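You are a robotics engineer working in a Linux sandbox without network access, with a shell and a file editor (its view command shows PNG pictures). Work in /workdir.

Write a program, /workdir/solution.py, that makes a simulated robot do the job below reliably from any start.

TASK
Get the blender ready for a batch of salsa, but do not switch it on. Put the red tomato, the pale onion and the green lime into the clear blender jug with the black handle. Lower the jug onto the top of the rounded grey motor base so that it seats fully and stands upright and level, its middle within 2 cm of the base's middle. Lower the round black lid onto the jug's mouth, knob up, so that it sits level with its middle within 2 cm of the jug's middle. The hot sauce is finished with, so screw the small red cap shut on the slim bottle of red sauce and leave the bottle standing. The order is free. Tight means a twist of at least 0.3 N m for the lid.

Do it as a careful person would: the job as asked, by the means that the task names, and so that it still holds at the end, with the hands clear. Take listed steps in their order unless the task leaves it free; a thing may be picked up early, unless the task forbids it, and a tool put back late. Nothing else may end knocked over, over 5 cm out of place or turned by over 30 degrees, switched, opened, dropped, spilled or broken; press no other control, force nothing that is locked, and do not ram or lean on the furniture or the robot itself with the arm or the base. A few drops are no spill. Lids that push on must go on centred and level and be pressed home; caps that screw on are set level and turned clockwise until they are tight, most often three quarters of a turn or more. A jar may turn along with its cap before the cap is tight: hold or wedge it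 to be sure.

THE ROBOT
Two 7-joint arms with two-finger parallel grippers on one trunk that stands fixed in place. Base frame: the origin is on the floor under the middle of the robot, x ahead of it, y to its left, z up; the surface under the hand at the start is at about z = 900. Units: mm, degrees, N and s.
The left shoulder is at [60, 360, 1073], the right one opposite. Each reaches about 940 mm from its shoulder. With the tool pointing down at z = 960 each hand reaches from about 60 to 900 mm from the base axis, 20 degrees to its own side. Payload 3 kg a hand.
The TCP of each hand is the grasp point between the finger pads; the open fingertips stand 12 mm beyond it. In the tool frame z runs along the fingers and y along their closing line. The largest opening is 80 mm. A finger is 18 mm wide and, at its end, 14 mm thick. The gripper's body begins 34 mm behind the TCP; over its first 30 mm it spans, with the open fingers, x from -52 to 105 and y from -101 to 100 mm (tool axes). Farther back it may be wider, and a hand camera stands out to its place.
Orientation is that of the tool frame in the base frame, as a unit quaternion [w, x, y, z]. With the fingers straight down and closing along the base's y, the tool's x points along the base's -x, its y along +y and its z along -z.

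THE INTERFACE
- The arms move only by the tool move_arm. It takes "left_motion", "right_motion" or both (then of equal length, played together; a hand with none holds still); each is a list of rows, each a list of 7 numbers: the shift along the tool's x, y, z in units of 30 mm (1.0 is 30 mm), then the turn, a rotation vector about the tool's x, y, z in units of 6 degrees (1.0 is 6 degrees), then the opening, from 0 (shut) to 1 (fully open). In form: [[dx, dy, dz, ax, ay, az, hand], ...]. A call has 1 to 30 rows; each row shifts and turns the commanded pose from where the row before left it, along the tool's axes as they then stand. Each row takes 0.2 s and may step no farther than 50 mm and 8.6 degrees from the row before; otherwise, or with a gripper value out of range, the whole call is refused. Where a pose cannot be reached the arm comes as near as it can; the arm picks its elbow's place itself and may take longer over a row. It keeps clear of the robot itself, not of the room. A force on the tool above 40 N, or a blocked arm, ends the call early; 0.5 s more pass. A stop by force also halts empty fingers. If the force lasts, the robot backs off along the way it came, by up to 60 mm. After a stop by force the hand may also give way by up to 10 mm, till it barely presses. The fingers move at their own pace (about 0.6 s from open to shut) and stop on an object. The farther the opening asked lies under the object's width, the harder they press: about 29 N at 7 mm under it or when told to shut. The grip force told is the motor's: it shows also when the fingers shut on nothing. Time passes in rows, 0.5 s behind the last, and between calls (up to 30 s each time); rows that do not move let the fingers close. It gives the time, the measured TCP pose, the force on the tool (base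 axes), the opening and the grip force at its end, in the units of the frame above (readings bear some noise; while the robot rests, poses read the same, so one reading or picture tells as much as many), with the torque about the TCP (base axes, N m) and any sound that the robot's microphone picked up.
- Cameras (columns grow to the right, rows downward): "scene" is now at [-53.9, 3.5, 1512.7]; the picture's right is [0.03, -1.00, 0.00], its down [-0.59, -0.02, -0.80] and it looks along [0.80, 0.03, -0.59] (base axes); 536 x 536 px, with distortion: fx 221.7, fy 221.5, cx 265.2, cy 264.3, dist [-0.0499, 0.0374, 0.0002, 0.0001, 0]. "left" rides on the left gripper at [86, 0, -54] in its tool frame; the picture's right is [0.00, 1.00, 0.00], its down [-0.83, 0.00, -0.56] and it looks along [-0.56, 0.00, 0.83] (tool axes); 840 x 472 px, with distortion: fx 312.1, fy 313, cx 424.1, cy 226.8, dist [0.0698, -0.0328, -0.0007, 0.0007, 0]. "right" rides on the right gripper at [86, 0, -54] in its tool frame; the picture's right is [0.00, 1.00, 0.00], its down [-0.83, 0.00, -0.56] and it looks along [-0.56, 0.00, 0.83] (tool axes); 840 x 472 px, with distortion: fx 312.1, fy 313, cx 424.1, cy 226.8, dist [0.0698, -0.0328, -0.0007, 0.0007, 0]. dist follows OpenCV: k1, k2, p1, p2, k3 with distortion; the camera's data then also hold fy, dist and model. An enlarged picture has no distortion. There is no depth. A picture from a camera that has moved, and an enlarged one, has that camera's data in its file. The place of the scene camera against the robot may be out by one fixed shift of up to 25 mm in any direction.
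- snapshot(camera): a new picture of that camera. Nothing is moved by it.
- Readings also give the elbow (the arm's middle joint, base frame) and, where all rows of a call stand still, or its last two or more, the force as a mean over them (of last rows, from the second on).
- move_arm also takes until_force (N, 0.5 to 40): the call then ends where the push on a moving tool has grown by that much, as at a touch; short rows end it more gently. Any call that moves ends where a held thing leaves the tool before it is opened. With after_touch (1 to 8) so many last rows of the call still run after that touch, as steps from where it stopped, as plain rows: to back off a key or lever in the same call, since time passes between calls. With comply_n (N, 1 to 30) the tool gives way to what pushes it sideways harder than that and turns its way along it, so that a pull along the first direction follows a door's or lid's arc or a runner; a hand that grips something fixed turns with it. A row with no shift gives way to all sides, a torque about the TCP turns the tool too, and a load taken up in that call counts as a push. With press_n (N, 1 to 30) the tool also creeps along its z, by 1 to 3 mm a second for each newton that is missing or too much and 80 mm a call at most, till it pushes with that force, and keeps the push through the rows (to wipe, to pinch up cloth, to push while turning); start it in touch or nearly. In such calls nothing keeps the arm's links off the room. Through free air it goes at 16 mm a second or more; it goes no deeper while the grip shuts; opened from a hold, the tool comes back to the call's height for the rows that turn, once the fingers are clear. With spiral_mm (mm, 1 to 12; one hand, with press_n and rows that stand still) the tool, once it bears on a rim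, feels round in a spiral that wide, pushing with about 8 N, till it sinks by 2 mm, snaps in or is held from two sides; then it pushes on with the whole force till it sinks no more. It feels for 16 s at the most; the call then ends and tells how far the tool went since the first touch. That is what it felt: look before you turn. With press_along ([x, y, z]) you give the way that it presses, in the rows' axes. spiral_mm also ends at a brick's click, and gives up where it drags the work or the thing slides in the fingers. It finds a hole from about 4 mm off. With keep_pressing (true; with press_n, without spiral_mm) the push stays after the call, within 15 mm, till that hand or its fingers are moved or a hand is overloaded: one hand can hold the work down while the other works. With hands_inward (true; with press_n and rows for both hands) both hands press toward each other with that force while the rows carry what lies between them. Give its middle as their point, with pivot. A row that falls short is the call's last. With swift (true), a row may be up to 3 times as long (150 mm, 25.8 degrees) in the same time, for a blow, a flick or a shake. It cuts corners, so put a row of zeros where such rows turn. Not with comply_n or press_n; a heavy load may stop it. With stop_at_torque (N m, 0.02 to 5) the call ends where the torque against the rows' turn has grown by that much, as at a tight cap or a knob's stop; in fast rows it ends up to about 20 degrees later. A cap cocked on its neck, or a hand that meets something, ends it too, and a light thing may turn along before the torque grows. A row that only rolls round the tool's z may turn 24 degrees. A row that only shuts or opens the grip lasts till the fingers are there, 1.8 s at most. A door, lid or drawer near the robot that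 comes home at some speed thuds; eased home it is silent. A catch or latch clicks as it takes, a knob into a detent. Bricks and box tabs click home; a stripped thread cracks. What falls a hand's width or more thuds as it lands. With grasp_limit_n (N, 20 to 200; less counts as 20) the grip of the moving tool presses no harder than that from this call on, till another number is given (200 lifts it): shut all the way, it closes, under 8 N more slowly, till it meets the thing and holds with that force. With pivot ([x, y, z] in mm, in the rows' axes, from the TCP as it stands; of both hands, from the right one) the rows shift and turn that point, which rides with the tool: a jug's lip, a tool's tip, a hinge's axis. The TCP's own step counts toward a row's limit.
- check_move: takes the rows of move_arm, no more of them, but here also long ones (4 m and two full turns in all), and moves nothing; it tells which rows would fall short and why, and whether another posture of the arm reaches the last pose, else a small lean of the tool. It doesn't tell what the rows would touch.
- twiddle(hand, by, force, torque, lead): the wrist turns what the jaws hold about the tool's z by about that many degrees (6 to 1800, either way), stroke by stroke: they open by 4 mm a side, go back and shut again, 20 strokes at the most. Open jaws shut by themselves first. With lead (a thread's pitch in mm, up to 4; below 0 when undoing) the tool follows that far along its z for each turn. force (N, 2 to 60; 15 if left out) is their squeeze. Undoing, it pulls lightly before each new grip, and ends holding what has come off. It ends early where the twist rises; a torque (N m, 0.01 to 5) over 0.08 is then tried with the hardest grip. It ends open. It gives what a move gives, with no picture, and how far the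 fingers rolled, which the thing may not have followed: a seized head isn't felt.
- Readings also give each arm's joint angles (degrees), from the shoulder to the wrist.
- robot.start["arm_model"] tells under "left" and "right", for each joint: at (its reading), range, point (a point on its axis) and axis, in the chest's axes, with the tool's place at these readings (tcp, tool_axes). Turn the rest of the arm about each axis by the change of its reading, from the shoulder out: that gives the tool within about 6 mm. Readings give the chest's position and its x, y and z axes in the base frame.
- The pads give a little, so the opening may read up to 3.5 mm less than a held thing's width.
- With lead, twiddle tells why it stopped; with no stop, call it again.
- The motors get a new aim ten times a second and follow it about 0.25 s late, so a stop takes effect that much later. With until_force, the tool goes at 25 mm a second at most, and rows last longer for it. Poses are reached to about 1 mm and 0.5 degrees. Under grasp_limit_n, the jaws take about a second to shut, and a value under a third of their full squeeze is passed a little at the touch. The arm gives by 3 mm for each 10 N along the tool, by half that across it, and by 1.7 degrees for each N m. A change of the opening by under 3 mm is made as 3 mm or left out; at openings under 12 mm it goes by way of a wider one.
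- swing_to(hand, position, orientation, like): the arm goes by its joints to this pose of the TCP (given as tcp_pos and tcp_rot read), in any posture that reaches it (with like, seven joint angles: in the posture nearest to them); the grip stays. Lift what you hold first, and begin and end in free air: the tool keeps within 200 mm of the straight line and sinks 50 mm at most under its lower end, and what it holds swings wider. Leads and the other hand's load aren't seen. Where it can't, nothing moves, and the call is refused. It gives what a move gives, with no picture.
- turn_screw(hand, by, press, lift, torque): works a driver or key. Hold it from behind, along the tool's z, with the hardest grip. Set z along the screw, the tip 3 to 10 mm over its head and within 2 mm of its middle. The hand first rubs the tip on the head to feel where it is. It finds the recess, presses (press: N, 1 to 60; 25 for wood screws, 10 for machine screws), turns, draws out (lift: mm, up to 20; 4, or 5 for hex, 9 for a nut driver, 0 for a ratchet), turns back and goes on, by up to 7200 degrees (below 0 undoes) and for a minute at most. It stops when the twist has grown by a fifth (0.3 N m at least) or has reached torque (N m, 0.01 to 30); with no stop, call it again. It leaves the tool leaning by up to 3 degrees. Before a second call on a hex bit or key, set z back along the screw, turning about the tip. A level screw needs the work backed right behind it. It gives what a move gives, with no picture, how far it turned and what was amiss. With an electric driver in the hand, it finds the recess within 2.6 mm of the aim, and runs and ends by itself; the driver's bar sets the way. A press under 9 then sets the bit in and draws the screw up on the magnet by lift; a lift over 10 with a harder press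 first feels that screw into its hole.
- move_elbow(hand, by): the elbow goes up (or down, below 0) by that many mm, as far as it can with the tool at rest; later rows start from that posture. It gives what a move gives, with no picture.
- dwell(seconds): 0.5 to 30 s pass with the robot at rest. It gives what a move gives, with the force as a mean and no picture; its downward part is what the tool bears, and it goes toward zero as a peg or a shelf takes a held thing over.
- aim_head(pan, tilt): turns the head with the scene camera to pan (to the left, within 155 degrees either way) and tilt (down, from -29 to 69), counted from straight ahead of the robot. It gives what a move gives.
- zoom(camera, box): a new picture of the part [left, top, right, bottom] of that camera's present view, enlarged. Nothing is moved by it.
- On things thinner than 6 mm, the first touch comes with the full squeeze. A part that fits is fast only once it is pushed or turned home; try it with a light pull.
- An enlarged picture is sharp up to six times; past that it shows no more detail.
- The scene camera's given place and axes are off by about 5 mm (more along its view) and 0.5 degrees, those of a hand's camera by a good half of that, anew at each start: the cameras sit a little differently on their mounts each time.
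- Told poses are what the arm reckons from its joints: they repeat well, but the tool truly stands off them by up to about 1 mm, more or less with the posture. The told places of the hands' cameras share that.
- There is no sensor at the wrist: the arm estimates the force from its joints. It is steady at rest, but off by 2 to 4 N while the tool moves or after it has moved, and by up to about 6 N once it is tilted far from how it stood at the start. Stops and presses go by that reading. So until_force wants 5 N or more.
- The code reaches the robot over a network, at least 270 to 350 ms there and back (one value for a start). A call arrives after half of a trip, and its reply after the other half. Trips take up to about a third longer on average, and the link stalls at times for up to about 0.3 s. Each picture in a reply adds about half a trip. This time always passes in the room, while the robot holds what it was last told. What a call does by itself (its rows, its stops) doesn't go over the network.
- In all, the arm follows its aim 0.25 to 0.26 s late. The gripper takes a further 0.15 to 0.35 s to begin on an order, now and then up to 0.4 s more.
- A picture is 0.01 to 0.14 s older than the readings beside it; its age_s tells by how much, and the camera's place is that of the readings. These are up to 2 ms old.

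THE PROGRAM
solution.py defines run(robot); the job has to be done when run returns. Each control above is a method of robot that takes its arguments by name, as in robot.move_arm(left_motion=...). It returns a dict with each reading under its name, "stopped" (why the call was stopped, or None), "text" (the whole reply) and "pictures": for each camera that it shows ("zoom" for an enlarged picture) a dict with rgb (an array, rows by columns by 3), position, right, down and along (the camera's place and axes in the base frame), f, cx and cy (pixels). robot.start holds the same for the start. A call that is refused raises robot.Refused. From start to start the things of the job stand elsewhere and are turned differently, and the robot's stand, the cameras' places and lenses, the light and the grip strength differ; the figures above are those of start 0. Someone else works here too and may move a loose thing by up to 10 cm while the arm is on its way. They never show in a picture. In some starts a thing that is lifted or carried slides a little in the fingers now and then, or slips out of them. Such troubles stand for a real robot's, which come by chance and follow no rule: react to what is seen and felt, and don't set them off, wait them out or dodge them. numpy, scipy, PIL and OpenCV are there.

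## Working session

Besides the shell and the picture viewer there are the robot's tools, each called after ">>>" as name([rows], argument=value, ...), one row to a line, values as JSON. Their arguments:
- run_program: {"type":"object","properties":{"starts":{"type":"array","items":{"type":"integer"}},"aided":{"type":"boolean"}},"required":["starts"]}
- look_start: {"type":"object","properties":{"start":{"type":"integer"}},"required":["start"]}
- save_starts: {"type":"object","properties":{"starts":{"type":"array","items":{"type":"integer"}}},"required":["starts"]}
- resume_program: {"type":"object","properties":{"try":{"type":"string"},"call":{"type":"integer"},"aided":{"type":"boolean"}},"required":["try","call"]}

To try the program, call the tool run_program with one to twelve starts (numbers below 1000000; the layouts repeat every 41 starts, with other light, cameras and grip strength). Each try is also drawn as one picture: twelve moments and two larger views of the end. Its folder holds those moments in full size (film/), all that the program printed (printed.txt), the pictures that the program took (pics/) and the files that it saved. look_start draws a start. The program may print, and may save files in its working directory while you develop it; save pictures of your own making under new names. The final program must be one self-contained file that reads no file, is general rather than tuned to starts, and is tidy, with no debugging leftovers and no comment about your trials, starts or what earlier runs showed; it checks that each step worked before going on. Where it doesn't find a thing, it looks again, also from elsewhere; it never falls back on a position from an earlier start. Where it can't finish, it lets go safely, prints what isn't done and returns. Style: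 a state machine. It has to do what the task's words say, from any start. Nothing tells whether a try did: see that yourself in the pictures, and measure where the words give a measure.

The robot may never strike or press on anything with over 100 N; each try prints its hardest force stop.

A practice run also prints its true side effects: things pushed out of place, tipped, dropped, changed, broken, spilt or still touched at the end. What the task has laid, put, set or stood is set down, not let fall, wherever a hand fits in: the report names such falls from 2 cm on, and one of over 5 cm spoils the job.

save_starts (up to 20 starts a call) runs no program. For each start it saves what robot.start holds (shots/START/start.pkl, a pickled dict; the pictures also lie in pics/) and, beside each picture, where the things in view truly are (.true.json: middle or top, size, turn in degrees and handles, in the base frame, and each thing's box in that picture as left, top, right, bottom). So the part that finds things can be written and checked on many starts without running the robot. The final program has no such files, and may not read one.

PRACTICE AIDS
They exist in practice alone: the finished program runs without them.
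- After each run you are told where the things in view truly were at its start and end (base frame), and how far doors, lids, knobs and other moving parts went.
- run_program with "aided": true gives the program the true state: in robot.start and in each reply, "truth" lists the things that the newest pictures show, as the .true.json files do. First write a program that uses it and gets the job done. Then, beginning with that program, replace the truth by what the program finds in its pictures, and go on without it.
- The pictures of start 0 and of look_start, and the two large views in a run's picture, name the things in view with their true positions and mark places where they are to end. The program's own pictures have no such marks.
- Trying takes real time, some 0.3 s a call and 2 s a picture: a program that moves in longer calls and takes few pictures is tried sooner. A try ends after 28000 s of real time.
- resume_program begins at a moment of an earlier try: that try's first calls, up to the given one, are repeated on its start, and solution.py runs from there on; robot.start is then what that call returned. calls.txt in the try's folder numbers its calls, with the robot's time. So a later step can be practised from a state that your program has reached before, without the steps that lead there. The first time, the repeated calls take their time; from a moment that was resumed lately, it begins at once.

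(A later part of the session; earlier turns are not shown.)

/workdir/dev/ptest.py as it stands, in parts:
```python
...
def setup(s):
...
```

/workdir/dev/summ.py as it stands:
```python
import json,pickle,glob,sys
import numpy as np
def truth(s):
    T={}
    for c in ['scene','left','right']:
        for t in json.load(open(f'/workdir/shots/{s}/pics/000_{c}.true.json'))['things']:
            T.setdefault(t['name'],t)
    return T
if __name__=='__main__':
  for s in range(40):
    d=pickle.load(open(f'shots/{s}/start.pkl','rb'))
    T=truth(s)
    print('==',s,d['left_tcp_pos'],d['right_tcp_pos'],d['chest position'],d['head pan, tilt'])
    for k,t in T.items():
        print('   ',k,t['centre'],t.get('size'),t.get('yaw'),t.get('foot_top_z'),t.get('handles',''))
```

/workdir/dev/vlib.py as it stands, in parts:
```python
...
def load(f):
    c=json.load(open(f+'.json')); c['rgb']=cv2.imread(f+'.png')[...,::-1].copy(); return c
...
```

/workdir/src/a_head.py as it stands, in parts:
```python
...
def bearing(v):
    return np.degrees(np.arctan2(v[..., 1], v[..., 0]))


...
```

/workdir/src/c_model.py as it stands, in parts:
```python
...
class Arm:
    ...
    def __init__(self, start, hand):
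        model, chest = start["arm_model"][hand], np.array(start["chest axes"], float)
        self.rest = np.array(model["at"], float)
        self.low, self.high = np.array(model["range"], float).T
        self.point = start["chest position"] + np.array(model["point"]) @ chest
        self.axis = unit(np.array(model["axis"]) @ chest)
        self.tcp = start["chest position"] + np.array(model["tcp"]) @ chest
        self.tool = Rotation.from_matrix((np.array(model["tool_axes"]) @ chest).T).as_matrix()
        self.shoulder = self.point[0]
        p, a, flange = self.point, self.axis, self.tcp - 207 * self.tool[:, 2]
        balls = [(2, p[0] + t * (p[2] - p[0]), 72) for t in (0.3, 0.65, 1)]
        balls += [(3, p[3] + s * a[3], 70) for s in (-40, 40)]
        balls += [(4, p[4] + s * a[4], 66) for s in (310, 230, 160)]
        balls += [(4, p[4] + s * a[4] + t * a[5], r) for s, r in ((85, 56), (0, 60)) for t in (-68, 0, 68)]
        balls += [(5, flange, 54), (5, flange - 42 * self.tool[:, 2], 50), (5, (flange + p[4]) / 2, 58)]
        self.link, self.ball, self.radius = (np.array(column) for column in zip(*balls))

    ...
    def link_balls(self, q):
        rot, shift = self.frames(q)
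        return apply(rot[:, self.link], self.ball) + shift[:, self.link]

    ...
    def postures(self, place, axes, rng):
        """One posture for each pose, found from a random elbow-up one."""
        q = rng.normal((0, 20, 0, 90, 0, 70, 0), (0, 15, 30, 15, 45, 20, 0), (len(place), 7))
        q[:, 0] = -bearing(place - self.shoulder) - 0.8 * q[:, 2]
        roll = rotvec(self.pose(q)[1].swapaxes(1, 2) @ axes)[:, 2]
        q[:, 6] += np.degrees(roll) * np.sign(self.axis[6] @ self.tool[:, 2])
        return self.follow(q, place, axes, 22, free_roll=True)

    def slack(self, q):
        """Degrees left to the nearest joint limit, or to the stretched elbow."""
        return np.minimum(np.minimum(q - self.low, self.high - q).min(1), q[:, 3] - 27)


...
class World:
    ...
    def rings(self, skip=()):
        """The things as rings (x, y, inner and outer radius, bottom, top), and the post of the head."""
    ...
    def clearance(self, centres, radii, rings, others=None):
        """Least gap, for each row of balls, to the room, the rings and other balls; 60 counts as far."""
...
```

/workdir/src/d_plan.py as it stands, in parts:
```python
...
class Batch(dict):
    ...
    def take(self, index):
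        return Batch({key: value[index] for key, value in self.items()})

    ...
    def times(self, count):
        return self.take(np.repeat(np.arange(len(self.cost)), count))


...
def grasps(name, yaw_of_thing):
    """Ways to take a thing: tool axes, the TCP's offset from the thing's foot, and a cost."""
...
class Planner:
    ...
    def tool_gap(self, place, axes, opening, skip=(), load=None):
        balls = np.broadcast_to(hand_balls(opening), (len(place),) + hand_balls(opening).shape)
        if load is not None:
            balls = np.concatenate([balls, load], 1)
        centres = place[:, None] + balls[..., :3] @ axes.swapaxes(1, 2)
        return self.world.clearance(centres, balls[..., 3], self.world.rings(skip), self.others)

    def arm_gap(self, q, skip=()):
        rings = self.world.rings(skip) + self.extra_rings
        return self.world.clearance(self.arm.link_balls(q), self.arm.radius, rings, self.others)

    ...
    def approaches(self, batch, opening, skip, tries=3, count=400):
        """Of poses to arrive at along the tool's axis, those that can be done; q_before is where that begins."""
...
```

```bash
cd /workdir; cat dev/vlib.py; cat > dev/pdbg.py <<'E'
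exec(open('/workdir/dev/ptest.py').read().split("if __name__")[0])
s=int(sys.argv[1]); name=sys.argv[2]; h=sys.argv[3]
d,w,P,rest=setup(s); p=P[h]
print({k:v.round() for k,v in w.place.items()})
top=w.place['base']+150*UP
if name in FRUITS+('lid',): w.place['jug']=top
b=grasps(name,w.yaw[name]); b['place']=w.place[name]+b.offset
g=p.tool_gap(b.place,b.axes,GRIPS[name][0],(name,))
for l in GRIPS[name][1]: print('lean',l,'gap max',g[b.lean==l].max().round(1),'n ok',(g[b.lean==l]>3).sum())
b=b.take(g>3).times(3)
q,miss=p.arm.postures(b.place,b.axes,p.rng)
print('n',len(q),'reach',(miss<3).sum(),'slack',((miss<3)&(p.arm.slack(q)>4)).sum(),'armgap',((miss<3)&(p.arm.slack(q)>4)&(p.arm_gap(q)>0)).sum())
b=grasps(name,w.yaw[name]); b['place']=w.place[name]+b.offset
b=p.approaches(b,GRIPS[name][0],(name,)); print('approaches',len(b.cost),b.cost[:5],b.lean[:20])
print(p.arm.low,p.arm.high,p.arm.shoulder)
E
export OMP_NUM_THREADS=1 OPENBLAS_NUM_THREADS=1; python3 dev/pdbg.py 0 lime right;python3 dev/pdbg.py 0 cap right; python3 dev/pdbg.py 0 lid right
```

```text
import sys,pickle,json,time; sys.path.insert(0,'/workdir/dev')
for f in ('a_head','b_vision'): exec(compile(open(f'/workdir/src/{f}.py').read(),f,'exec'))
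from summ import truth
from lib0 import q2R
np.set_printoptions(precision=1,suppress=True,linewidth=200)
def start_views(s):
    d=pickle.load(open(f'/workdir/shots/{s}/start.pkl','rb')); V=[];C=[]
    for h in HANDS:
        sh,sc=camera_shift(View(d['pictures'][h]),np.array(d[h+'_tcp_pos']),q2R(d[h+'_tcp_rot']),d[h+'_opening'])
        V.append(View(d['pictures'][h],sh)); C.append((sh,round(float(sc),2)))
    return d,V,C
NAMES={'tomato':'tomato','onion':'onion','lime':'lime','lid':'blender lid','jug':'blender jug','base':'blender','bottle':'hot sauce bottle','cap':'lid'}
def true_place(T,n):
    t=T.get(NAMES[n])
    if t is None: return None
    p=np.array(t['centre'],float)
    if n=='jug': p=p-25*heading(t['yaw'])
    p[2]=t['foot_top_z'][0]
    return p
def load(f):
    c=json.load(open(f+'.json')); c['rgb']=cv2.imread(f+'.png')[...,::-1].copy(); return c
_sh={}
def run_view(run,name):
    import glob
    c=load(f'/workdir/runs/{run}/pics/{name}'); s=int(run.split('start')[1]); h=name.split('_')[1]
    if s not in _sh: _sh[s]=start_views(s)
    d,V,C=_sh[s]; i=HANDS.index(h)
    v=View(c,C[i][0],V[i].cast); v.rgb=c['rgb']; return v
def overlay(v,name,place,yaw=0,k=3,parts=None,half=None):
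    im=cv2.resize(v.rgb[...,::-1].copy(),None,fx=k,fy=k,interpolation=cv2.INTER_CUBIC); U=[]
    for col,w,cl in parts or SHAPES[name]:
        P,_=v.outline(place+cl@spin(UP,yaw).T,48); uv=(v.project(P)+.5)*k-.5; U.append(uv)
        for u in uv: cv2.circle(im,(int(round(u[0])),int(round(u[1]))),1,(0,255,255),-1)
    U=np.vstack(U); c=(U.min(0)+U.max(0))/2; r=half or (U.max(0)-U.min(0)).max()*.62
    M=np.array([[1,0,r-c[0]],[0,1,r-c[1]]])*(200/r); return cv2.warpAffine(im,M,(400,400),flags=cv2.INTER_AREA)
def sheet(ims,cols=4):
    ims=list(ims)+[np.zeros_like(ims[0])]*(-len(ims)%cols)
    cv2.imwrite('/workdir/v/a.png',np.vstack([np.hstack(ims[i:i+cols]) for i in range(0,len(ims),cols)]))
{'tomato': array([ 522., -209.,  900.]), 'onion': array([499.,   9., 900.]), 'lime': array([ 491., -109.,  900.]), 'lid': array([495., 204., 900.]), 'jug': array([663., 177., 900.]), 'base': array([ 706., -102.,  900.]), 'bottle': array([ 815., -246.,  900.]), 'cap': array([ 750., -250.,  900.])}
lean -30 gap max 7.2 n ok 2
lean -15 gap max 16.8 n ok 6
lean 0 gap max 27.8 n ok 16
lean 15 gap max 28.1 n ok 20
lean 30 gap max 12.4 n ok 4
lean 45 gap max 1.7 n ok 0
n 144 reach 134 slack 130 armgap 0
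approaches 0 [] []
[-164.  -99. -164.    6. -164.  -33. -209.] [164.  99. 164. 174. 164. 179. 119.] [  60.1 -360.2 1073.1]
{'tomato': array([ 522., -209.,  900.]), 'onion': array([499.,   9., 900.]), 'lime': array([ 491., -109.,  900.]), 'lid': array([495., 204., 900.]), 'jug': array([663., 177., 900.]), 'base': array([ 706., -102.,  900.]), 'bottle': array([ 815., -246.,  900.]), 'cap': array([ 750., -250.,  900.])}
lean -25 gap max 3.7 n ok 1
lean -12 gap max -5.6 n ok 0
lean 0 gap max -3.8 n ok 0
lean 12 gap max -11.7 n ok 0
lean 25 gap max -4.5 n ok 0
lean 40 gap max 6.4 n ok 1
n 6 reach 6 slack 6 armgap 0
approaches 0 [] []
[-164.  -99. -164.    6. -164.  -33. -209.] [164.  99. 164. 174. 164. 179. 119.] [  60.1 -360.2 1073.1]
{'tomato': array([ 522., -209.,  900.]), 'onion': array([499.,   9., 900.]), 'lime': array([ 491., -109.,  900.]), 'lid': array([495., 204., 900.]), 'jug': array([663., 177., 900.]), 'base': array([ 706., -102.,  900.]), 'bottle': array([ 815., -246.,  900.]), 'cap': array([ 750., -250.,  900.])}
lean -20 gap max 60.0 n ok 16
lean 0 gap max 49.5 n ok 21
lean 12 gap max 32.9 n ok 20
lean 25 gap max 43.0 n ok 16
lean 35 gap max 50.5 n ok 16
lean 43 gap max 53.6 n ok 17
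lean 50 gap max 50.3 n ok 18
n 372 reach 342 slack 317 armgap 18
approaches 8 [23.4 34.5 37.9 39.3 47.3] [ 35.  35.  43.  25.  25.  43.  43. -20.]
[-164.  -99. -164.    6. -164.  -33. -209.] [164.  99. 164. 174. 164. 179. 119.] [  60.1 -360.2 1073.1]
```

View /workdir/start0/pics/000_scene.png

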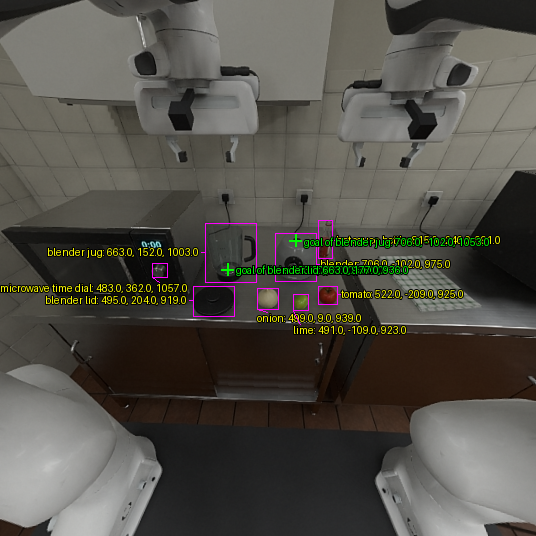

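```bash
cd /workdir; cat >> dev/pdbg.py <<'E'
b=grasps(name,w.yaw[name]); b['place']=w.place[name]+b.offset
b=b.take(p.tool_gap(b.place,b.axes,GRIPS[name][0],(name,))>3).times(3)
q,miss=p.arm.postures(b.place,b.axes,p.rng); k=(miss<3)&(p.arm.slack(q)>4); q=q[k]; b=b.take(k)
B=p.arm.link_balls(q)
print(q[:4]); print(B[0]); print(b.place[0],b.axes[0])
for i in range(B.shape[1]):
    print(i,p.arm.link[i],np.median(w.clearance(B[:,i:i+1],p.arm.radius[i:i+1],[])).round(),np.median(w.clearance(B[:,i:i+1],p.arm.radius[i:i+1],w.rings())).round(),np.median(w.clearance(B[:,i:i+1],p.arm.radius[i:i+1],[],p.others)).round())
E
export OMP_NUM_THREADS=1 OPENBLAS_NUM_THREADS=1; python3 dev/pdbg.py 0 lime right | tail -45
```

```text
lean 45 gap max 1.7 n ok 0
n 144 reach 134 slack 130 armgap 0
approaches 0 [] []
[-164.  -99. -164.    6. -164.  -33. -209.] [164.  99. 164. 174. 164. 179. 119.] [  60.1 -360.2 1073.1]
[[   6.1   12.4   25.3  125.2   -8.7   58.9 -182.9]
 [ -20.1   18.1   52.5  124.7  -18.6   60.8 -175.6]
 [   1.6   12.9   30.   125.1   -9.9   59.  -181.9]
 [  41.5   11.1  -10.   125.8   -3.3   57.6 -196.4]]
[[  80.3 -358.  1165.7]
 [ 103.8 -355.5 1273.7]
 [ 127.3 -353.  1381.8]
 [ 216.4 -344.3 1362.2]
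 [ 175.5 -275.9 1369.5]
 [ 637.     1.9  922.4]
 [ 592.4  -31.   980. ]
 [ 553.3  -59.9 1030.5]
 [ 552.6 -144.9 1085.4]
 [ 511.5  -90.7 1084.5]
 [ 470.4  -36.6 1083.7]
 [ 505.2 -179.9 1146.7]
 [ 464.1 -125.7 1145.8]
 [ 423.   -71.6 1144.9]
 [ 531.9  -74.6 1123. ]
 [ 540.2  -67.6 1163.6]
 [ 498.  -100.2 1134.4]]
[ 491. -109.  923.] [[ 0.7  0.6 -0.2]
 [ 0.6 -0.8 -0.2]
 [-0.3 -0.  -1. ]]
0 2 60.0 60.0 60.0
1 2 60.0 60.0 60.0
2 2 60.0 60.0 60.0
3 3 60.0 60.0 60.0
4 3 60.0 60.0 60.0
5 4 -313.0 -313.0 -313.0
6 4 -63.0 -65.0 -63.0
7 4 60.0 -8.0 60.0
8 4 60.0 53.0 60.0
9 4 60.0 60.0 60.0
10 4 60.0 60.0 60.0
11 4 60.0 60.0 60.0
12 4 60.0 60.0 60.0
13 4 60.0 60.0 60.0
14 5 60.0 60.0 60.0
15 5 60.0 60.0 60.0
16 5 60.0 60.0 60.0
```

```bash
cd /workdir; python3 -c "
import pickle,numpy as np
np.set_printoptions(precision=2,suppress=True,linewidth=200)
d=pickle.load(open('shots/0/start.pkl','rb'))
for h in ('left','right'):
  m=d['arm_model'][h]
  for k in m: print(k,np.array(m[k]))
"; cat dev/kin0.py | head -80
```

```text
at [ 27.96 -15.87   5.32  83.39   1.6  112.5   33.72]
range [[-164.  164.]
 [ -99.   99.]
 [-164.  164.]
 [   6.  174.]
 [-164.  164.]
 [ -33.  179.]
 [-209.  119.]]
point [[ 60.  360.    0. ]
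 [ 60.  360.    0. ]
 [-16.3 400.5 304. ]
 [ 49.9 356.7 326.4]
 [317.9 175.4 549.1]
 [317.9 175.4 549.1]
 [390.9 126.6 441.9]]
axis [[ 0.    0.   -1.  ]
 [ 0.47  0.88  0.  ]
 [ 0.24 -0.13 -0.96]
 [ 0.55  0.84  0.03]
 [-0.77  0.51 -0.38]
 [ 0.55  0.83 -0.  ]
 [ 0.   -0.    1.  ]]
slides [False False False False False False False]
tcp [390.8 126.7 341.9]
tool_axes [[-1. -0.  0.]
 [-0.  1.  0.]
 [-0.  0. -1.]]
at [  6.64 -19.97   9.22  89.59   3.34 110.12  16.46]
range [[-164.  164.]
 [ -99.   99.]
 [-164.  164.]
 [   6.  174.]
 [-164.  164.]
 [ -33.  179.]
 [-209.  119.]]
point [[  60.  -360.     0. ]
 [  60.  -360.     0. ]
 [ -47.2 -372.5  297. ]
 [  27.3 -350.5  324.8]
 [ 344.6 -251.7  534.2]
 [ 344.6 -251.7  534.2]
 [ 429.  -226.8  427.1]]
axis [[ 0.    0.    1.  ]
 [-0.12  0.99  0.  ]
 [-0.34 -0.04  0.94]
 [-0.26  0.96 -0.05]
 [ 0.9   0.27  0.34]
 [-0.28  0.96 -0.  ]
 [-0.   -0.   -1.  ]]
slides [False False False False False False False]
tcp [ 428.9 -226.8  327.1]
tool_axes [[-1. -0.  0.]
 [-0.  1. -0.]
 [-0. -0. -1.]]
def rodr(ax,t):
    K=np.array([[0,-ax[2],ax[1]],[ax[2],0,-ax[0]],[-ax[1],ax[0],0]])
    return np.eye(3)+np.sin(t)[:,None,None]*K+(1-np.cos(t))[:,None,None]*(K@K)
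class Kin:
    def __init__(s,start,h):
        m=start['arm_model'][h]; c=np.array(start['chest position'])
        s.at=np.array(m['at']); s.lo,s.hi=np.array(m['range']).T
        s.pt=np.array(m['point'])+c; s.ax=np.array(m['axis']); s.ax/=np.linalg.norm(s.ax,axis=1)[:,None]
        s.tcp=np.array(m['tcp'])+c; s.R=Rot.from_matrix(np.array(m['tool_axes']).T).as_matrix()
    def chain(s,q):
        q=np.atleast_2d(q); n=len(q); R=np.broadcast_to(np.eye(3),(n,3,3)); t=np.zeros((n,3)); Rs=[];ts=[]
        for j in range(7):
            Q=rodr(s.ax[j],np.radians(q[:,j]-s.at[j]))
            t=t+np.einsum('nij,nj->ni',R,s.pt[j]-Q@s.pt[j]); R=R@Q; Rs.append(R); ts.append(t)
        return np.stack(Rs,1),np.stack(ts,1)
    def fk(s,q):
        R,t=s.chain(q); return R[:,6]@s.tcp+t[:,6],R[:,6]@s.R
    def ik(s,p,Rt,q0,it=60):
        q=np.atleast_2d(q0).astype(float).copy()
        for _ in range(it):
            R,t=s.chain(q); pp=R[:,6]@s.tcp+t[:,6]; RR=R[:,6]@s.R
            ax=np.einsum('njab,jb->nja',R,s.ax); pt=np.einsum('njab,jb->nja',R,s.pt)+t
            J=np.concatenate([np.cross(ax,pp[:,None]-pt)/300,ax],2).transpose(0,2,1)
            e=np.concatenate([(p-pp)/300,Rot.from_matrix(Rt@RR.transpose(0,2,1)).as_rotvec()],1)
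            dq=np.einsum('nij,ni->nj',J,np.linalg.solve(J@J.transpose(0,2,1)+1e-3*np.eye(6),e[...,None])[...,0])
            dq*=np.minimum(1,0.4/(np.abs(dq).max(1,keepdims=True)+1e-9))
            q=np.clip(q+np.degrees(dq),s.lo+3,s.hi-3)
        return q,np.linalg.norm(e,axis=1)*300
def solve(b,h,p,R,near=None,n=200):
    k=Kin(b.r.start if 'arm_model' in b.r.start else pickle.load(open('/workdir/shots/0/start.pkl','rb')),h)
    q0=np.array(b.last[h+'_joint angles']) if near is None else np.array(near)
    rng=np.random.default_rng(0)
    S=q0+rng.normal(size=(n,7))*[30,20,30,20,60,40,120]; S[0]=q0
    q,e=k.ik(np.array(p,float),R,np.clip(S,k.lo,k.hi))
    Rs,ts=k.chain(q); el=Rs[:,2]@k.pt[3]+ts[:,2]
    cost=e*100+np.linalg.norm((q-q0)*[1,1,1,1,.5,.5,.2],axis=1)-el[:,2]*0.5+np.maximum(0,20-np.minimum(q-k.lo,k.hi-q)).sum(1)*5
    i=np.argmin(cost); print('ik',q[i],round(e[i],2),'elbow',el[i]); return q[i]
def swing(b,h,p,R,near=None):
    q=solve(b,h,p,R,near)
    b.upd(b.r.swing_to(hand=h,position=[float(x) for x in p],orientation=R2q(R),like=[float(x) for x in q])); b.cmd[h]=(np.array(p,float),R); b.rep(h,'swing',p)
def look(b,cam,P,half,name):
    if cam=='scene': c=b.snap('scene')
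    else:
        p,R=b.pose(cam); c=dict(position=p+R@CAMP,right=R[:,1],down=R@np.array([-.8274,0,-.5617]),along=R@CAMA,f=312,cx=424,cy=227)
    u=proj(c,P); W,H=(535,535) if cam=='scene' else (839,471)
    return b.zoom(cam,[max(0,u[0]-half),max(0,u[1]-half),min(W,u[0]+half),min(H,u[1]+half)],name)

def tj(b,what='blender jug',name=None,cam='scene'):
    b.truth={}
    b.snap(cam,name)
    for w in what.split(','):
        t=b.truth.get(w); print('   truth',w,t and [t.get(k) for k in('centre','yaw','tilt','foot_top_z')])
def dw(b,h):
    b.upd(b.r.dwell(seconds=1)); b.rep(h,'dwell')
def start_id(robot):
    import glob
    f=robot.start['pictures']['scene']['f']; p=robot.start['left_tcp_pos']
    for d in glob.glob('/workdir/shots/*/start.pkl'):
        s=pickle.load(open(d,'rb'))
        if s['pictures']['scene']['f']==f and s['left_tcp_pos']==p: return int(d.split('/')[-2])
def short(b,h,tag=''):
    o=b.last
    print(tag,h,o['clock'],o[h+'_tcp_pos'],'F',o[h+'_ft_force'],'T',o[h+'_wrist_torque'],'op',o[h+'_opening'],'gf',o[h+'_grip_force'],(o['stopped'] or '')[:70],[l[:200] for l in o['text'].split('\n') if not l.startswith(('left_','right_','clock','chest','head','left joints','right joints','stopped in'))])
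```

```bash
cd /workdir; python3 - <<'E'
s=open('src/c_model.py').read()
s=s.replace("""        p, a, flange = self.point, self.axis, self.tcp - 207 * self.tool[:, 2]
""","""        p, a, flange = self.point, self.axis, self.tcp - 207 * self.tool[:, 2]
        forearm = a[4] * np.sign((p[3] - p[4]) @ a[4])
""")
s=s.replace("p[4] + s * a[4], 66)","p[4] + s * forearm, 66)").replace("p[4] + s * a[4] + t * a[5]","p[4] + s * forearm + t * a[5]")
s=s.replace("q[:, 0] = -bearing(place - self.shoulder) - 0.8","q[:, 0] = self.axis[0, 2] * bearing(place - self.shoulder) - 0.8")
open('src/c_model.py','w').write(s)
E
export OMP_NUM_THREADS=1 OPENBLAS_NUM_THREADS=1; (python3 dev/ptest.py $(seq 0 2 40) > /tmp/a.txt & python3 dev/ptest.py $(seq 1 2 40) > /tmp/b.txt; wait); cat /tmp/a.txt /tmp/b.txt | sort -n
```

```text
 0 cap: l-- r-- | jug: l32/20 r17/-10 | oni: l42/30 r31/40 | lim: l44/-15 r35/15 | tom: l46/0 r33/-15 | lid: l43/43 r35/25 |  22
 1 cap: l-- r-- | jug: l15/0 r40/38 | oni: l36/15 r28/40 | lim: l68/-30 r58/45 | tom: l39/-15 r34/30 | lid: l39/35 r29/12 |  21
 2 cap: l-- r-- | jug: l25/-20 r-- | oni: l44/30 r38/30 | lim: l49/0 r40/-15 | tom: l35/-15 r37/15 | lid: l-- r-- |  16
 3 cap: l-- r37/0 | jug: l43/38 r30/-20 | oni: l48/15 r35/30 | lim: l43/-30 r45/-30 | tom: l-- r35/30 | lid: l-- r44/35 |  19
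 4 cap: l-- r11/0 | jug: l29/-20 r18/-10 | oni: l43/30 r33/40 | lim: l51/0 r42/-15 | tom: l79/15 r40/0 | lid: l41/35 r35/25 |  23
 5 cap: l-- r20/0 | jug: l56/-20 r-- | oni: l37/40 r42/30 | lim: l35/15 r40/30 | tom: l35/0 r41/15 | lid: l-- r37/25 |  19
 6 cap: l-- r-- | jug: l45/38 r28/-20 | oni: l53/30 r51/30 | lim: l65/-30 r65/-15 | tom: l41/0 r38/0 | lid: l49/50 r39/35 |  19
 7 cap: l-- r-- | jug: l11/0 r26/-20 | oni: l46/15 r35/30 | lim: l78/0 r57/0 | tom: l36/0 r36/15 | lid: l42/35 r34/12 |  21
 8 cap: l-- r-- | jug: l77/45 r-- | oni: l63/15 r37/40 | lim: l-- r49/0 | tom: l-- r39/15 | lid: l-- r43/43 |  14
 9 cap: l-- r-- | jug: l31/-20 r17/-10 | oni: l51/15 r28/40 | lim: l44/-30 r43/-15 | tom: l52/-30 r33/-15 | lid: l41/35 r30/12 |  20
10 cap: l-- r-- | jug: l28/-20 r17/-10 | oni: l43/40 r42/40 | lim: l48/-30 r50/30 | tom: l43/-30 r35/-15 | lid: l43/43 r31/12 |  20
11 cap: l-- r11/0 | jug: l46/38 r43/30 | oni: l45/30 r44/40 | lim: l47/0 r57/0 | tom: l68/-30 r47/0 | lid: l48/50 r44/43 |  22
12 cap: l-- r-- | jug: l27/-20 r-- | oni: l37/40 r32/40 | lim: l52/-30 r53/45 | tom: l36/-15 r32/15 | lid: l47/35 r36/25 |  19
13 cap: l-- r-- | jug: l39/38 r-- | oni: l49/0 r38/30 | lim: l44/-15 r39/15 | tom: l41/-15 r35/0 | lid: l-- r42/35 |  17
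14 cap: l-- r-- | jug: l16/0 r49/38 | oni: l51/0 r40/30 | lim: l45/-15 r37/0 | tom: l35/0 r33/30 | lid: l42/35 r29/12 |  18
15 cap: l-- r57/0 | jug: l36/-20 r9/0 | oni: l40/30 r35/40 | lim: l60/-15 r40/0 | tom: l43/0 r35/15 | lid: l41/35 r34/25 |  21
16 cap: l-- r-- | jug: l43/38 r38/30 | oni: l53/15 r43/30 | lim: l52/-15 r46/-30 | tom: l69/-15 r90/0 | lid: l46/43 r38/25 |  18
17 cap: l-- r-- | jug: l-- r19/-10 | oni: l56/0 r41/30 | lim: l64/-15 r63/-15 | tom: l87/15 r41/-15 | lid: l49/50 r37/25 |  19
18 cap: l-- r-- | jug: l-- r-- | oni: l69/0 r64/15 | lim: l-- r109/45 | tom: l69/15 r60/15 | lid: l-- r87/50 |  17
19 cap: l-- r62/0 | jug: l44/38 r47/45 | oni: l55/15 r47/15 | lim: l63/-15 r45/0 | tom: l40/15 r43/-15 | lid: l49/50 r43/43 |  22
20 cap: l-- r-- | jug: l23/-10 r-- | oni: l33/40 r35/30 | lim: l37/-15 r44/0 | tom: l42/15 r35/0 | lid: l46/35 r37/25 |  17
21 cap: l-- r10/0 | jug: l-- r41/38 | oni: l54/30 r50/50 | lim: l-- r48/-15 | tom: l61/-15 r43/15 | lid: l105/50 r44/43 |  19
22 cap: l-- r15/0 | jug: l37/30 r29/-20 | oni: l43/40 r49/30 | lim: l81/-30 r44/-15 | tom: l45/0 r33/15 | lid: l43/43 r33/25 |  21
23 cap: l-- r-- | jug: l-- r26/-20 | oni: l53/30 r35/30 | lim: l-- r43/0 | tom: l57/-30 r55/15 | lid: l104/50 r42/35 |  18
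24 cap: l26/0 r8/0 | jug: l15/0 r-- | oni: l35/40 r37/30 | lim: l41/0 r69/0 | tom: l32/0 r35/30 | lid: l31/12 r45/35 |  20
25 cap: l-- r-- | jug: l23/10 r46/45 | oni: l38/30 r30/40 | lim: l66/45 r58/-15 | tom: l41/-15 r33/0 | lid: l34/25 r31/12 |  20
26 cap: l-- r-- | jug: l53/38 r50/45 | oni: l60/0 r43/40 | lim: l42/0 r49/0 | tom: l41/0 r41/15 | lid: l44/43 r38/35 |  20
27 cap: l-- r-- | jug: l30/-20 r26/-20 | oni: l45/15 r35/30 | lim: l47/-15 r44/0 | tom: l42/-30 r30/15 | lid: l54/43 r37/25 |  20
28 cap: l-- r-- | jug: l27/-10 r38/30 | oni: l36/30 r28/40 | lim: l35/-15 r34/-15 | tom: l47/-30 r31/0 | lid: l43/43 r29/12 |  19
29 cap: l-- r-- | jug: l10/0 r25/-20 | oni: l38/15 r30/40 | lim: l39/-15 r37/-15 | tom: l41/-30 r30/0 | lid: l42/35 r32/12 |  21
30 cap: l-- r-- | jug: l23/-10 r26/-20 | oni: l36/40 r47/30 | lim: l44/15 r45/45 | tom: l42/-30 r37/15 | lid: l39/25 r34/25 |  22
31 cap: l-- r11/0 | jug: l23/-10 r39/38 | oni: l38/40 r32/30 | lim: l82/-30 r-- | tom: l85/30 r31/30 | lid: l41/35 r30/12 |  18
32 cap: l57/0 r-- | jug: l-- r-- | oni: l68/40 r-- | lim: l81/15 r-- | tom: l62/45 r-- | lid: l83/50 r-- |  12
33 cap: l-- r-- | jug: l94/45 r46/30 | oni: l58/15 r42/40 | lim: l-- r108/-30 | tom: l-- r43/15 | lid: l-- r45/43 |  15
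34 cap: l-- r-- | jug: l44/38 r-- | oni: l45/50 r41/40 | lim: l57/0 r50/0 | tom: l45/-15 r40/30 | lid: l63/50 r44/43 |  19
35 cap: l-- r-- | jug: l-- r35/30 | oni: l-- r44/30 | lim: l-- r74/0 | tom: l-- r41/15 | lid: l-- r43/35 |  15
36 cap: l-- r-- | jug: l32/30 r-- | oni: l38/40 r41/40 | lim: l57/30 r36/0 | tom: l38/-30 r36/0 | lid: l47/35 r40/35 |  17
37 cap: l-- r-- | jug: l57/45 r46/45 | oni: l54/15 r47/30 | lim: l-- r49/15 | tom: l87/0 r38/0 | lid: l-- r45/35 |  17
38 cap: l-- r58/0 | jug: l22/-10 r33/30 | oni: l40/40 r37/30 | lim: l40/-15 r32/-15 | tom: l38/15 r36/15 | lid: l39/25 r31/12 |  22
39 cap: l-- r35/0 | jug: l-- r35/30 | oni: l-- r47/30 | lim: l-- r45/30 | tom: l-- r41/0 | lid: l-- r47/43 |  15
40 cap: l-- r-- | jug: l17/0 r31/-20 | oni: l46/0 r42/30 | lim: l46/-15 r41/-15 | tom: l33/0 r35/15 | lid: l35/25 r28/12 |  17
```

```bash
cd /workdir; for i in 7 8 9 10; do echo "--- e$i"; cat dev/e$i.py; done; ls runs; cat dev/lib0.py | head -70
```

```text
--- e7
def run(robot):
    b=B(robot); A=np.array; sid=start_id(robot); print('sid',sid)
    T=dict(b.truth); j=T['blender jug']; h=A(j['handles'][0]); c=A(j['centre']); u=(c-h)*[1,1,0]; u/=np.linalg.norm(u); ax=c+25*u
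    base=A(T['blender']['centre'])
    def fruit(h,name,xy,ztop,z,g,yaw=0):
        p=A(T[name]['centre']); R=ori(0,0,yaw)
        b.go(h,[p[0],p[1],1200],R,g=1,quiet=True); b.go(h,[p[0],p[1],z],R,quiet=True)
        b.grip(h,g); b.go(h,[p[0],p[1],z+30],R,step=10); 
        b.go(h,[p[0],p[1],ztop+60],R); b.go(h,[xy[0],xy[1],ztop+60],R,quiet=True); b.go(h,[xy[0],xy[1],ztop-26],R,step=15)
        b.snap(h); b.grip(h,1); dw(b,h); b.go(h,[xy[0],xy[1],ztop+60],R,quiet=True); b.snap(h); tj(b,name+',blender jug')
    if sid==0:
        b.go('left',[350,350,1400],ori(0,0),quiet=True)
        az=215; d=A([np.cos(np.radians(az)),np.sin(np.radians(az)),0])
        R=ori(az-180,0,-90); p=ax+67*d
        b.go('right',[500,0,1250],R,g=0.5); b.go('right',[p[0],p[1],1160],R); b.go('right',[p[0],p[1],1078],R); b.grip('right',0)
        b.go('right',[p[0],p[1],1100],R,step=8)
        R2=ori(az-180,4,-90)
        b.go('right',[560,60,1255],R2,step=20); tj(b); b.snap('right')
        p=base+66*d
        b.go('right',[p[0],p[1],1255],R2,step=20); tj(b); b.snap('right')
        b.go('right',[p[0],p[1],1215],R2,step=5,until_force=10); tj(b); b.snap('right')
        b.grip('right',0.5); tj(b,'blender jug,blender')
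        b.go('right',[p[0]-5,p[1],1290],R); b.go('right',[500,-200,1300],ori(0,0)); tj(b,'blender jug,blender'); b.zoom('scene',[240,170,360,290])
    else:
        b.go('right',[350,-350,1400],ori(0,0),quiet=True)
        fruit('left','onion',ax,1105,932,0.8)
        fruit('left','lime',ax,1105,920,0.5,28)
        fruit('left','tomato',ax,1105,922,0.77)
        p=A(T['blender lid']['centre']); R=ori(0,0)
        b.go('left',[p[0],p[1],1200],R,g=1,quiet=True); b.go('left',[p[0],p[1],1050],R,quiet=True); b.snap('left'); b.go('left',[p[0],p[1],938],R); b.grip('left',0)
        b.go('left',[p[0],p[1],1170],R,step=20); tj(b,'blender lid'); b.snap('left')
        b.go('left',[ax[0],ax[1],1170],R,step=20); b.snap('left');  b.zoom('scene',[180,190,280,290])
        b.go('left',[ax[0],ax[1],1110],R,step=5,until_force=10); tj(b,'blender lid,blender jug')
        b.grip('left',1); b.go('left',[ax[0],ax[1],1250],R); tj(b,'blender lid,blender jug'); b.zoom('scene',[180,190,280,290])
--- e8
def extra(o): return [l for l in o['text'].split('\n') if not l.startswith(('left','right','clock','chest','head'))]
def run(robot):
    A=np.array
    b=B(robot); B.rep=lambda s,h,tag='',p=None: short(s,h,tag)
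    if robot.start['clock']>5:
        ax=A([706,-100.]); h='right'
        def fruit(name,p,g,pitch,t):
            R=ori(20,pitch,180); d=R[:,2]; p=A(p,float)
            b.go(h,[p[0]-60,p[1]-20,1250],R,g=1,quiet=True); b.go(h,p-80*d,R,quiet=True); b.snap(h); b.go(h,p,R,step=15)
            b.grip(h,g); b.go(h,p+[0,0,30],R,step=10,quiet=True)
            b.go(h,[p[0],p[1],1320],R); b.go(h,[ax[0],ax[1],1320],R,quiet=True); b.go(h,[ax[0],ax[1],1255+t],R,step=15)
            b.snap(h); b.grip(h,1); b.go(h,[ax[0]-20,ax[1],1320],R,quiet=True); b.snap(h); b.go(h,[480,ax[1],1320],R,quiet=True); tj(b,name+',blender jug')
        swing(b,h,[450,-100,1300],ori(20,45,180))
        fruit('onion',[495,7,938],0.8,45,15)
        fruit('lime',[491,-109,923],0.5,45,15)
        fruit('tomato',[522,-209,925],0.765,45,15)
        R=ori(40,35,180); p=A([495,204,943.]); d=R[:,2]
        b.go(h,[400,100,1200],R,quiet=True); b.go(h,p-80*d,R,quiet=True); b.snap(h); b.go(h,p-10*d,R); b.go(h,p+[0,0,-8],R,step=5,until_force=6); p=b.cmd[h][0]; b.go(h,p+[0,0,1.5],R); b.grip(h,0); b.snap(h)
        b.go(h,[480,150,1100],R,step=20); tj(b,'blender lid'); b.snap(h)
        b.go(h,[480,50,1330],R,step=20); R=ori(20,35,180)
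        b.go(h,[ax[0]+6,ax[1],1320],R,step=20); b.snap(h); tj(b,'blender lid,blender jug'); b.zoom('scene',[240,150,360,270])
        b.go(h,[ax[0]+6,ax[1],1260],R,step=5,until_force=8); tj(b,'blender lid,blender jug')
        b.grip(h,1); b.go(h,[ax[0]-30,ax[1],1340],R); b.snap(h); b.go(h,[450,-300,1340],R);tj(b,'blender lid,blender jug'); b.zoom('scene',[240,150,360,270])
    else:
        bot=A([565,-119,900.]); 
        b.go('left',[350,300,1300],ori(0,0),quiet=True)
        R=ori(0,0,0); h='right'
        b.go(h,[700,-250,1200],R,g=0.7,quiet=True); b.go(h,[700,-270,1020],R,quiet=True); b.truth={}; b.snap(h); print(b.truth.get('lid')); cap=A(b.truth['lid']['centre'])
        b.go(h,[cap[0],cap[1],950],R,quiet=True); b.go(h,[cap[0],cap[1],915],R,step=10); b.grip(h,0); b.snap(h)
        b.go(h,[cap[0],cap[1],1200],R); b.go(h,[600,-300,1200],R,quiet=True)
        RL=ori(-50,85,180); d=RL[:,2]; g=bot+[0,0,80]
        swing(b,'left',g-120*d+[0,0,200],RL); b.go('left',g-90*d,RL); b.snap('left'); b.go('left',g,RL,step=15); b.grip('left',0.3); b.snap('left')
        R=ori(0,0,-60)
        b.go(h,[bot[0],bot[1],1200],R,quiet=True); b.go(h,[bot[0],bot[1],1120],R); b.snap(h); tj(b,'lid,hot sauce bottle',cam=h)
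        b.go(h,[bot[0],bot[1],1070],R,step=5,until_force=6); b.snap(h); tj(b,'lid,hot sauce bottle',cam=h); b.zoom('scene',[260,210,350,300])
        o=b.upd(robot.twiddle(hand=h,by=720,force=20,torque=0.45,lead=3.5)); short(b,h,'twiddle'); tj(b,'lid,hot sauce bottle',cam=h)
        b.cmd[h]=b.pose(h); b.grip(h,0.8); b.go(h,[bot[0],bot[1],1200],None); b.grip('left',1); b.go('left',g-90*d,RL); tj(b,'lid,hot sauce bottle',cam=h); b.zoom('scene',[260,210,350,300])
--- e9
def run(robot):
    A=np.array
    b=B(robot); B.rep=lambda s,h,tag='',p=None: short(s,h,tag)
    bot=A(b.truth['hot sauce bottle']['centre'])*[1,1,0]+[0,0,900]
    b.go('left',[350,300,1300],ori(0,0),quiet=True)
    R=ori(0,0,-90); h='right'
    b.go(h,[740,-300,1100],R,g=0.6,quiet=True); b.go(h,[750,-300,1020],R,quiet=True); b.truth={}; b.snap(h); cap=A(b.truth['lid']['centre']); print(cap)
    b.go(h,[cap[0],cap[1],950],R,quiet=True); b.snap(h); b.go(h,[cap[0],cap[1],915],R,step=10); b.snap(h); b.grip(h,0); b.snap(h)
    b.go(h,[cap[0]-30,cap[1],1150],R); b.go(h,[550,-400,1200],R,quiet=True)
    RL=ori(-30,60,0); d=RL[:,2]; g=bot+[0,0,85]-5*A([.866,-.5,0])
    swing(b,'left',g-70*d+[0,0,200],RL); b.go('left',g-70*d,RL); print(b.last['left_joint angles']); b.snap('left'); b.go('left',g,RL,step=15,until_force=8); b.snap('left'); b.grip('left',0); tj(b,'hot sauce bottle',cam='left')
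    R=ori(0,0,-90)
    b.go(h,[bot[0],bot[1],1160],R,quiet=True); b.go(h,[bot[0],bot[1],1103],R); tj(b,'lid,hot sauce bottle',cam=h)
    bb=A(b.truth['hot sauce bottle']['centre']); cc=A(b.truth['lid']['centre']); p=b.pose(h)[0]+(bb-cc)*[1,1,0]
    b.go(h,p,R); look(b,h,bb*[1,1,0]+[0,0,1075],50,None)
    b.go(h,p*[1,1,0]+[0,0,1075],R,step=5,until_force=6); tj(b,'lid,hot sauce bottle',cam=h); look(b,'scene',bb+[0,0,50],45,None)
    for i in range(3):
        o=b.upd(robot.twiddle(hand=h,by=540,force=20,torque=0.45,lead=3.5)); short(b,h,'twiddle'); short(b,'left'); tj(b,'lid,hot sauce bottle',cam=h)
    b.cmd[h]=b.pose(h); b.grip(h,0.6); b.go(h,[bot[0],bot[1],1200],None); b.grip('left',1); b.go('left',g-70*d,RL); tj(b,'lid,hot sauce bottle',cam=h); look(b,'scene',bb+[0,0,50],45,None)
--- e10
def run(robot):
    A=np.array
    b=B(robot); B.rep=lambda s,h,tag='',p=None: short(s,h,tag)
    if robot.start['clock']>5:
        h='right'; ax=A([706,-100.])
        R=ori(40,35,180); p=A([515,118,943.]); d=R[:,2]
        b.go(h,[400,50,1200],R,g=1,quiet=True); b.go(h,p-80*d,R,quiet=True); b.go(h,p+[0,0,15],R,quiet=True); b.snap(h); b.go(h,p+[0,0,-12],R,step=5,until_force=6); p=b.pose(h)[0]; b.go(h,p+[0,0,1.5],R); b.grip(h,0); b.snap(h)
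        b.go(h,[480,100,1100],R,step=20,quiet=True); tj(b,'blender lid'); 
        b.go(h,[480,50,1330],R,step=20,quiet=True); R=ori(20,35,180)
        b.go(h,[ax[0],ax[1],1320],R,step=20,quiet=True); b.snap(h); tj(b,'blender lid,blender jug'); look(b,'scene',[706,-100,1260],40,None)
        p=b.pose(h)[0]+(A(b.truth['blender jug']['centre'])+[0,25,0]-A(b.truth['blender lid']['centre']))*[1,1,0]
        for off in (0,3,6,10):
            b.go(h,[p[0],p[1]+off,1305],R,step=20,quiet=True)
            b.go(h,[p[0],p[1]+off,1260],R,step=5,until_force=6); tj(b,'blender lid,blender jug')
        b.grip(h,1); b.go(h,[ax[0]-30,ax[1],1340],R,quiet=True); b.snap(h); b.go(h,[450,-300,1340],R,quiet=True);tj(b,'blender lid,blender jug');  look(b,'scene',[706,-100,1200],55,None)
    else:
        sid=start_id(robot); h='left'
        T=dict(b.truth); j=T['blender jug']; ax=A(j['centre'])*[1,1,0]+[0,25,0]
        b.go('right',[350,-350,1400],ori(0,0),quiet=True)
        pitch={13:40,36:30}[sid]; yaw=-50
        side=Rz(yaw)@A([0,-1.,0]); R=ori(yaw,pitch,180); d=R[:,2]
        # pinch on the side towards the robot's right, clear of the handle
        yaw=-65; side=Rz(yaw)@A([0,-1.,0]); R=ori(yaw,pitch,180); d=R[:,2]
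        p=ax+67*side+[0,0,1105-{40:14,30:18}[pitch]]
        swing(b,h,[650,100,1250],R); b.go(h,p+[0,0,50],R,g=0.5); b.snap(h); b.go(h,p,R,step=10,until_force=8); b.grip(h,0); tj(b); b.snap(h)
        b.go(h,p+[0,0,20],R,step=8); tj(b); b.go(h,p+[-20,40,60],R,step=15); tj(b); dw(b,h); tj(b); look(b,'scene',ax+[0,0,1050],50,None)
        b.go(h,p+[-20,40,-10],R,step=5,until_force=10); tj(b); b.grip(h,.5); tj(b)
004_start0
005_start0
006_start0
007_start24
008_start0
009_start0
009_start15
009_start24
009_start30
009_start4
009_start7
010_start0
010_start41
011_start4
012_start0
013_start3
014_start13
014_start36
015_start0
import numpy as np, cv2, pickle, time
from scipy.spatial.transform import Rotation as Rot
np.set_printoptions(precision=1, suppress=True, linewidth=200)
def q2R(q): return Rot.from_quat([q[1],q[2],q[3],q[0]]).as_matrix()
def R2q(R):
    x,y,z,w=Rot.from_matrix(R).as_quat(); return [float(w),float(x),float(y),float(z)]
def Rz(d): return Rot.from_euler('z',d,degrees=True).as_matrix()
def Ry(d): return Rot.from_euler('y',d,degrees=True).as_matrix()
def Rx(d): return Rot.from_euler('x',d,degrees=True).as_matrix()
DOWN=np.diag([-1.,1,-1])
def ori(yaw=0,pitch=0,roll=0):
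    "pitch 0: down, 90: horizontal pointing along yaw"
    return Rz(yaw)@Ry(-pitch)@DOWN@Rz(roll)
class B:
    def __init__(s,robot):
        s.r=robot; s.last=robot.start; s.g={h:min(1,robot.start[h+'_opening']/80) for h in('left','right')}; s.n=0; s.truth={}
        s.upd(robot.start); s.cmd={h:s.pose(h) for h in('left','right')}
    def upd(s,o):
        if 'left_tcp_pos' in o: s.last=o
        for t in o.get('truth',[]) or []:
            if isinstance(t,dict): s.truth[t['name']]=t
        return o
    def pose(s,h): return np.array(s.last[h+'_tcp_pos'],float),q2R(s.last[h+'_tcp_rot'])
    def rows(s,h,p,R,g=None,step=35,ang=7):
        p0,R0=s.pose(h)
        if g is None: g=s.g[h]
        p=np.array(p,float)
        if R is None: R=R0
        rv=Rot.from_matrix(R0.T@R).as_rotvec()
        n=int(max(1,np.ceil(np.linalg.norm(p-p0)/step),np.ceil(np.degrees(np.linalg.norm(rv))/ang)))
        out=[]
        for i in range(n):
            Ri=R0@Rot.from_rotvec(rv*i/n).as_matrix()
            out.append([*map(float,Ri.T@(p-p0)/n/30),*map(float,np.degrees(rv)/n/6),float(g)])
        return out
    def go(s,h,p,R=None,g=None,step=35,ang=7,quiet=False,**kw):
        rows=s.rows(h,p,R,g,step,ang)
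        if g is not None: s.g[h]=g
        for i in range(0,len(rows),30):
            o=s.upd(s.r.move_arm(**{h+'_motion':rows[i:i+30]},**kw))
            if o['stopped']: break
        s.cmd[h]=s.pose(h) if (o['stopped'] or 'press_n' in kw or 'comply_n' in kw) else (np.array(p,float),s.cmd[h][1] if R is None else R)
        if not quiet: s.rep(h,'go',p)
        return o
    def rep(s,h,tag='',p=None):
        o=s.last
        print(tag,h,'t',o['clock'],'tgt',None if p is None else np.array(p,float),'at',o[h+'_tcp_pos'],'dR',np.degrees(Rot.from_matrix(s.pose(h)[1]@s.cmd[h][1].T).as_rotvec()),'F',o[h+'_ft_force'],'T',o[h+'_wrist_torque'],'op',o[h+'_opening'],'gf',o[h+'_grip_force'],'q',o[h+'_joint angles'],'stop',o['stopped'], [l for l in o['text'].split('\n') if not l.startswith(('left','right','clock','chest','head'))])
    def grip(s,h,g,**kw):
        s.g[h]=g
        o=s.upd(s.r.move_arm(**{h+'_motion':[[0,0,0,0,0,0,g]]*2},**kw)); s.rep(h,'grip'); return o
    def save(s,pic,name):
        cv2.imwrite(f'{name}.png',pic['rgb'][...,::-1]); pickle.dump((pic,{k:v for k,v in s.last.items() if k!='pictures'}),open(f'{name}.pkl','wb'))
    def snap(s,cam,name=None):
        o=s.upd(s.r.snapshot(camera=cam)); p=o['pictures'][cam]
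        if name: s.save(p,name)
        return p
    def zoom(s,cam,box,name=None):
        o=s.upd(s.r.zoom(camera=cam,box=[int(b) for b in box])); p=o['pictures']['zoom']
        if name: s.save(p,name)
        return p
def proj(c,P):
    P=np.asarray(P,float)-c['position']
    x=P@c['right']/(P@c['along']); y=P@c['down']/(P@c['along'])
    d=c.get('dist')
    if d is not None:
        r2=x*x+y*y; k=1+d[0]*r2+d[1]*r2*r2+d[4]*r2**3
        x,y=x*k+2*d[2]*x*y+d[3]*(r2+2*x*x),y*k+d[2]*(r2+2*y*y)+2*d[3]*x*y
    return np.stack([c['cx']+c['f']*x,c['cy']+c.get('fy',c['f'])*y],-1)
CAMP=np.array([86.,0,-54]); CAMA=np.array([-0.5617,0,0.8274])
def lookpose(target,dist,R):
```

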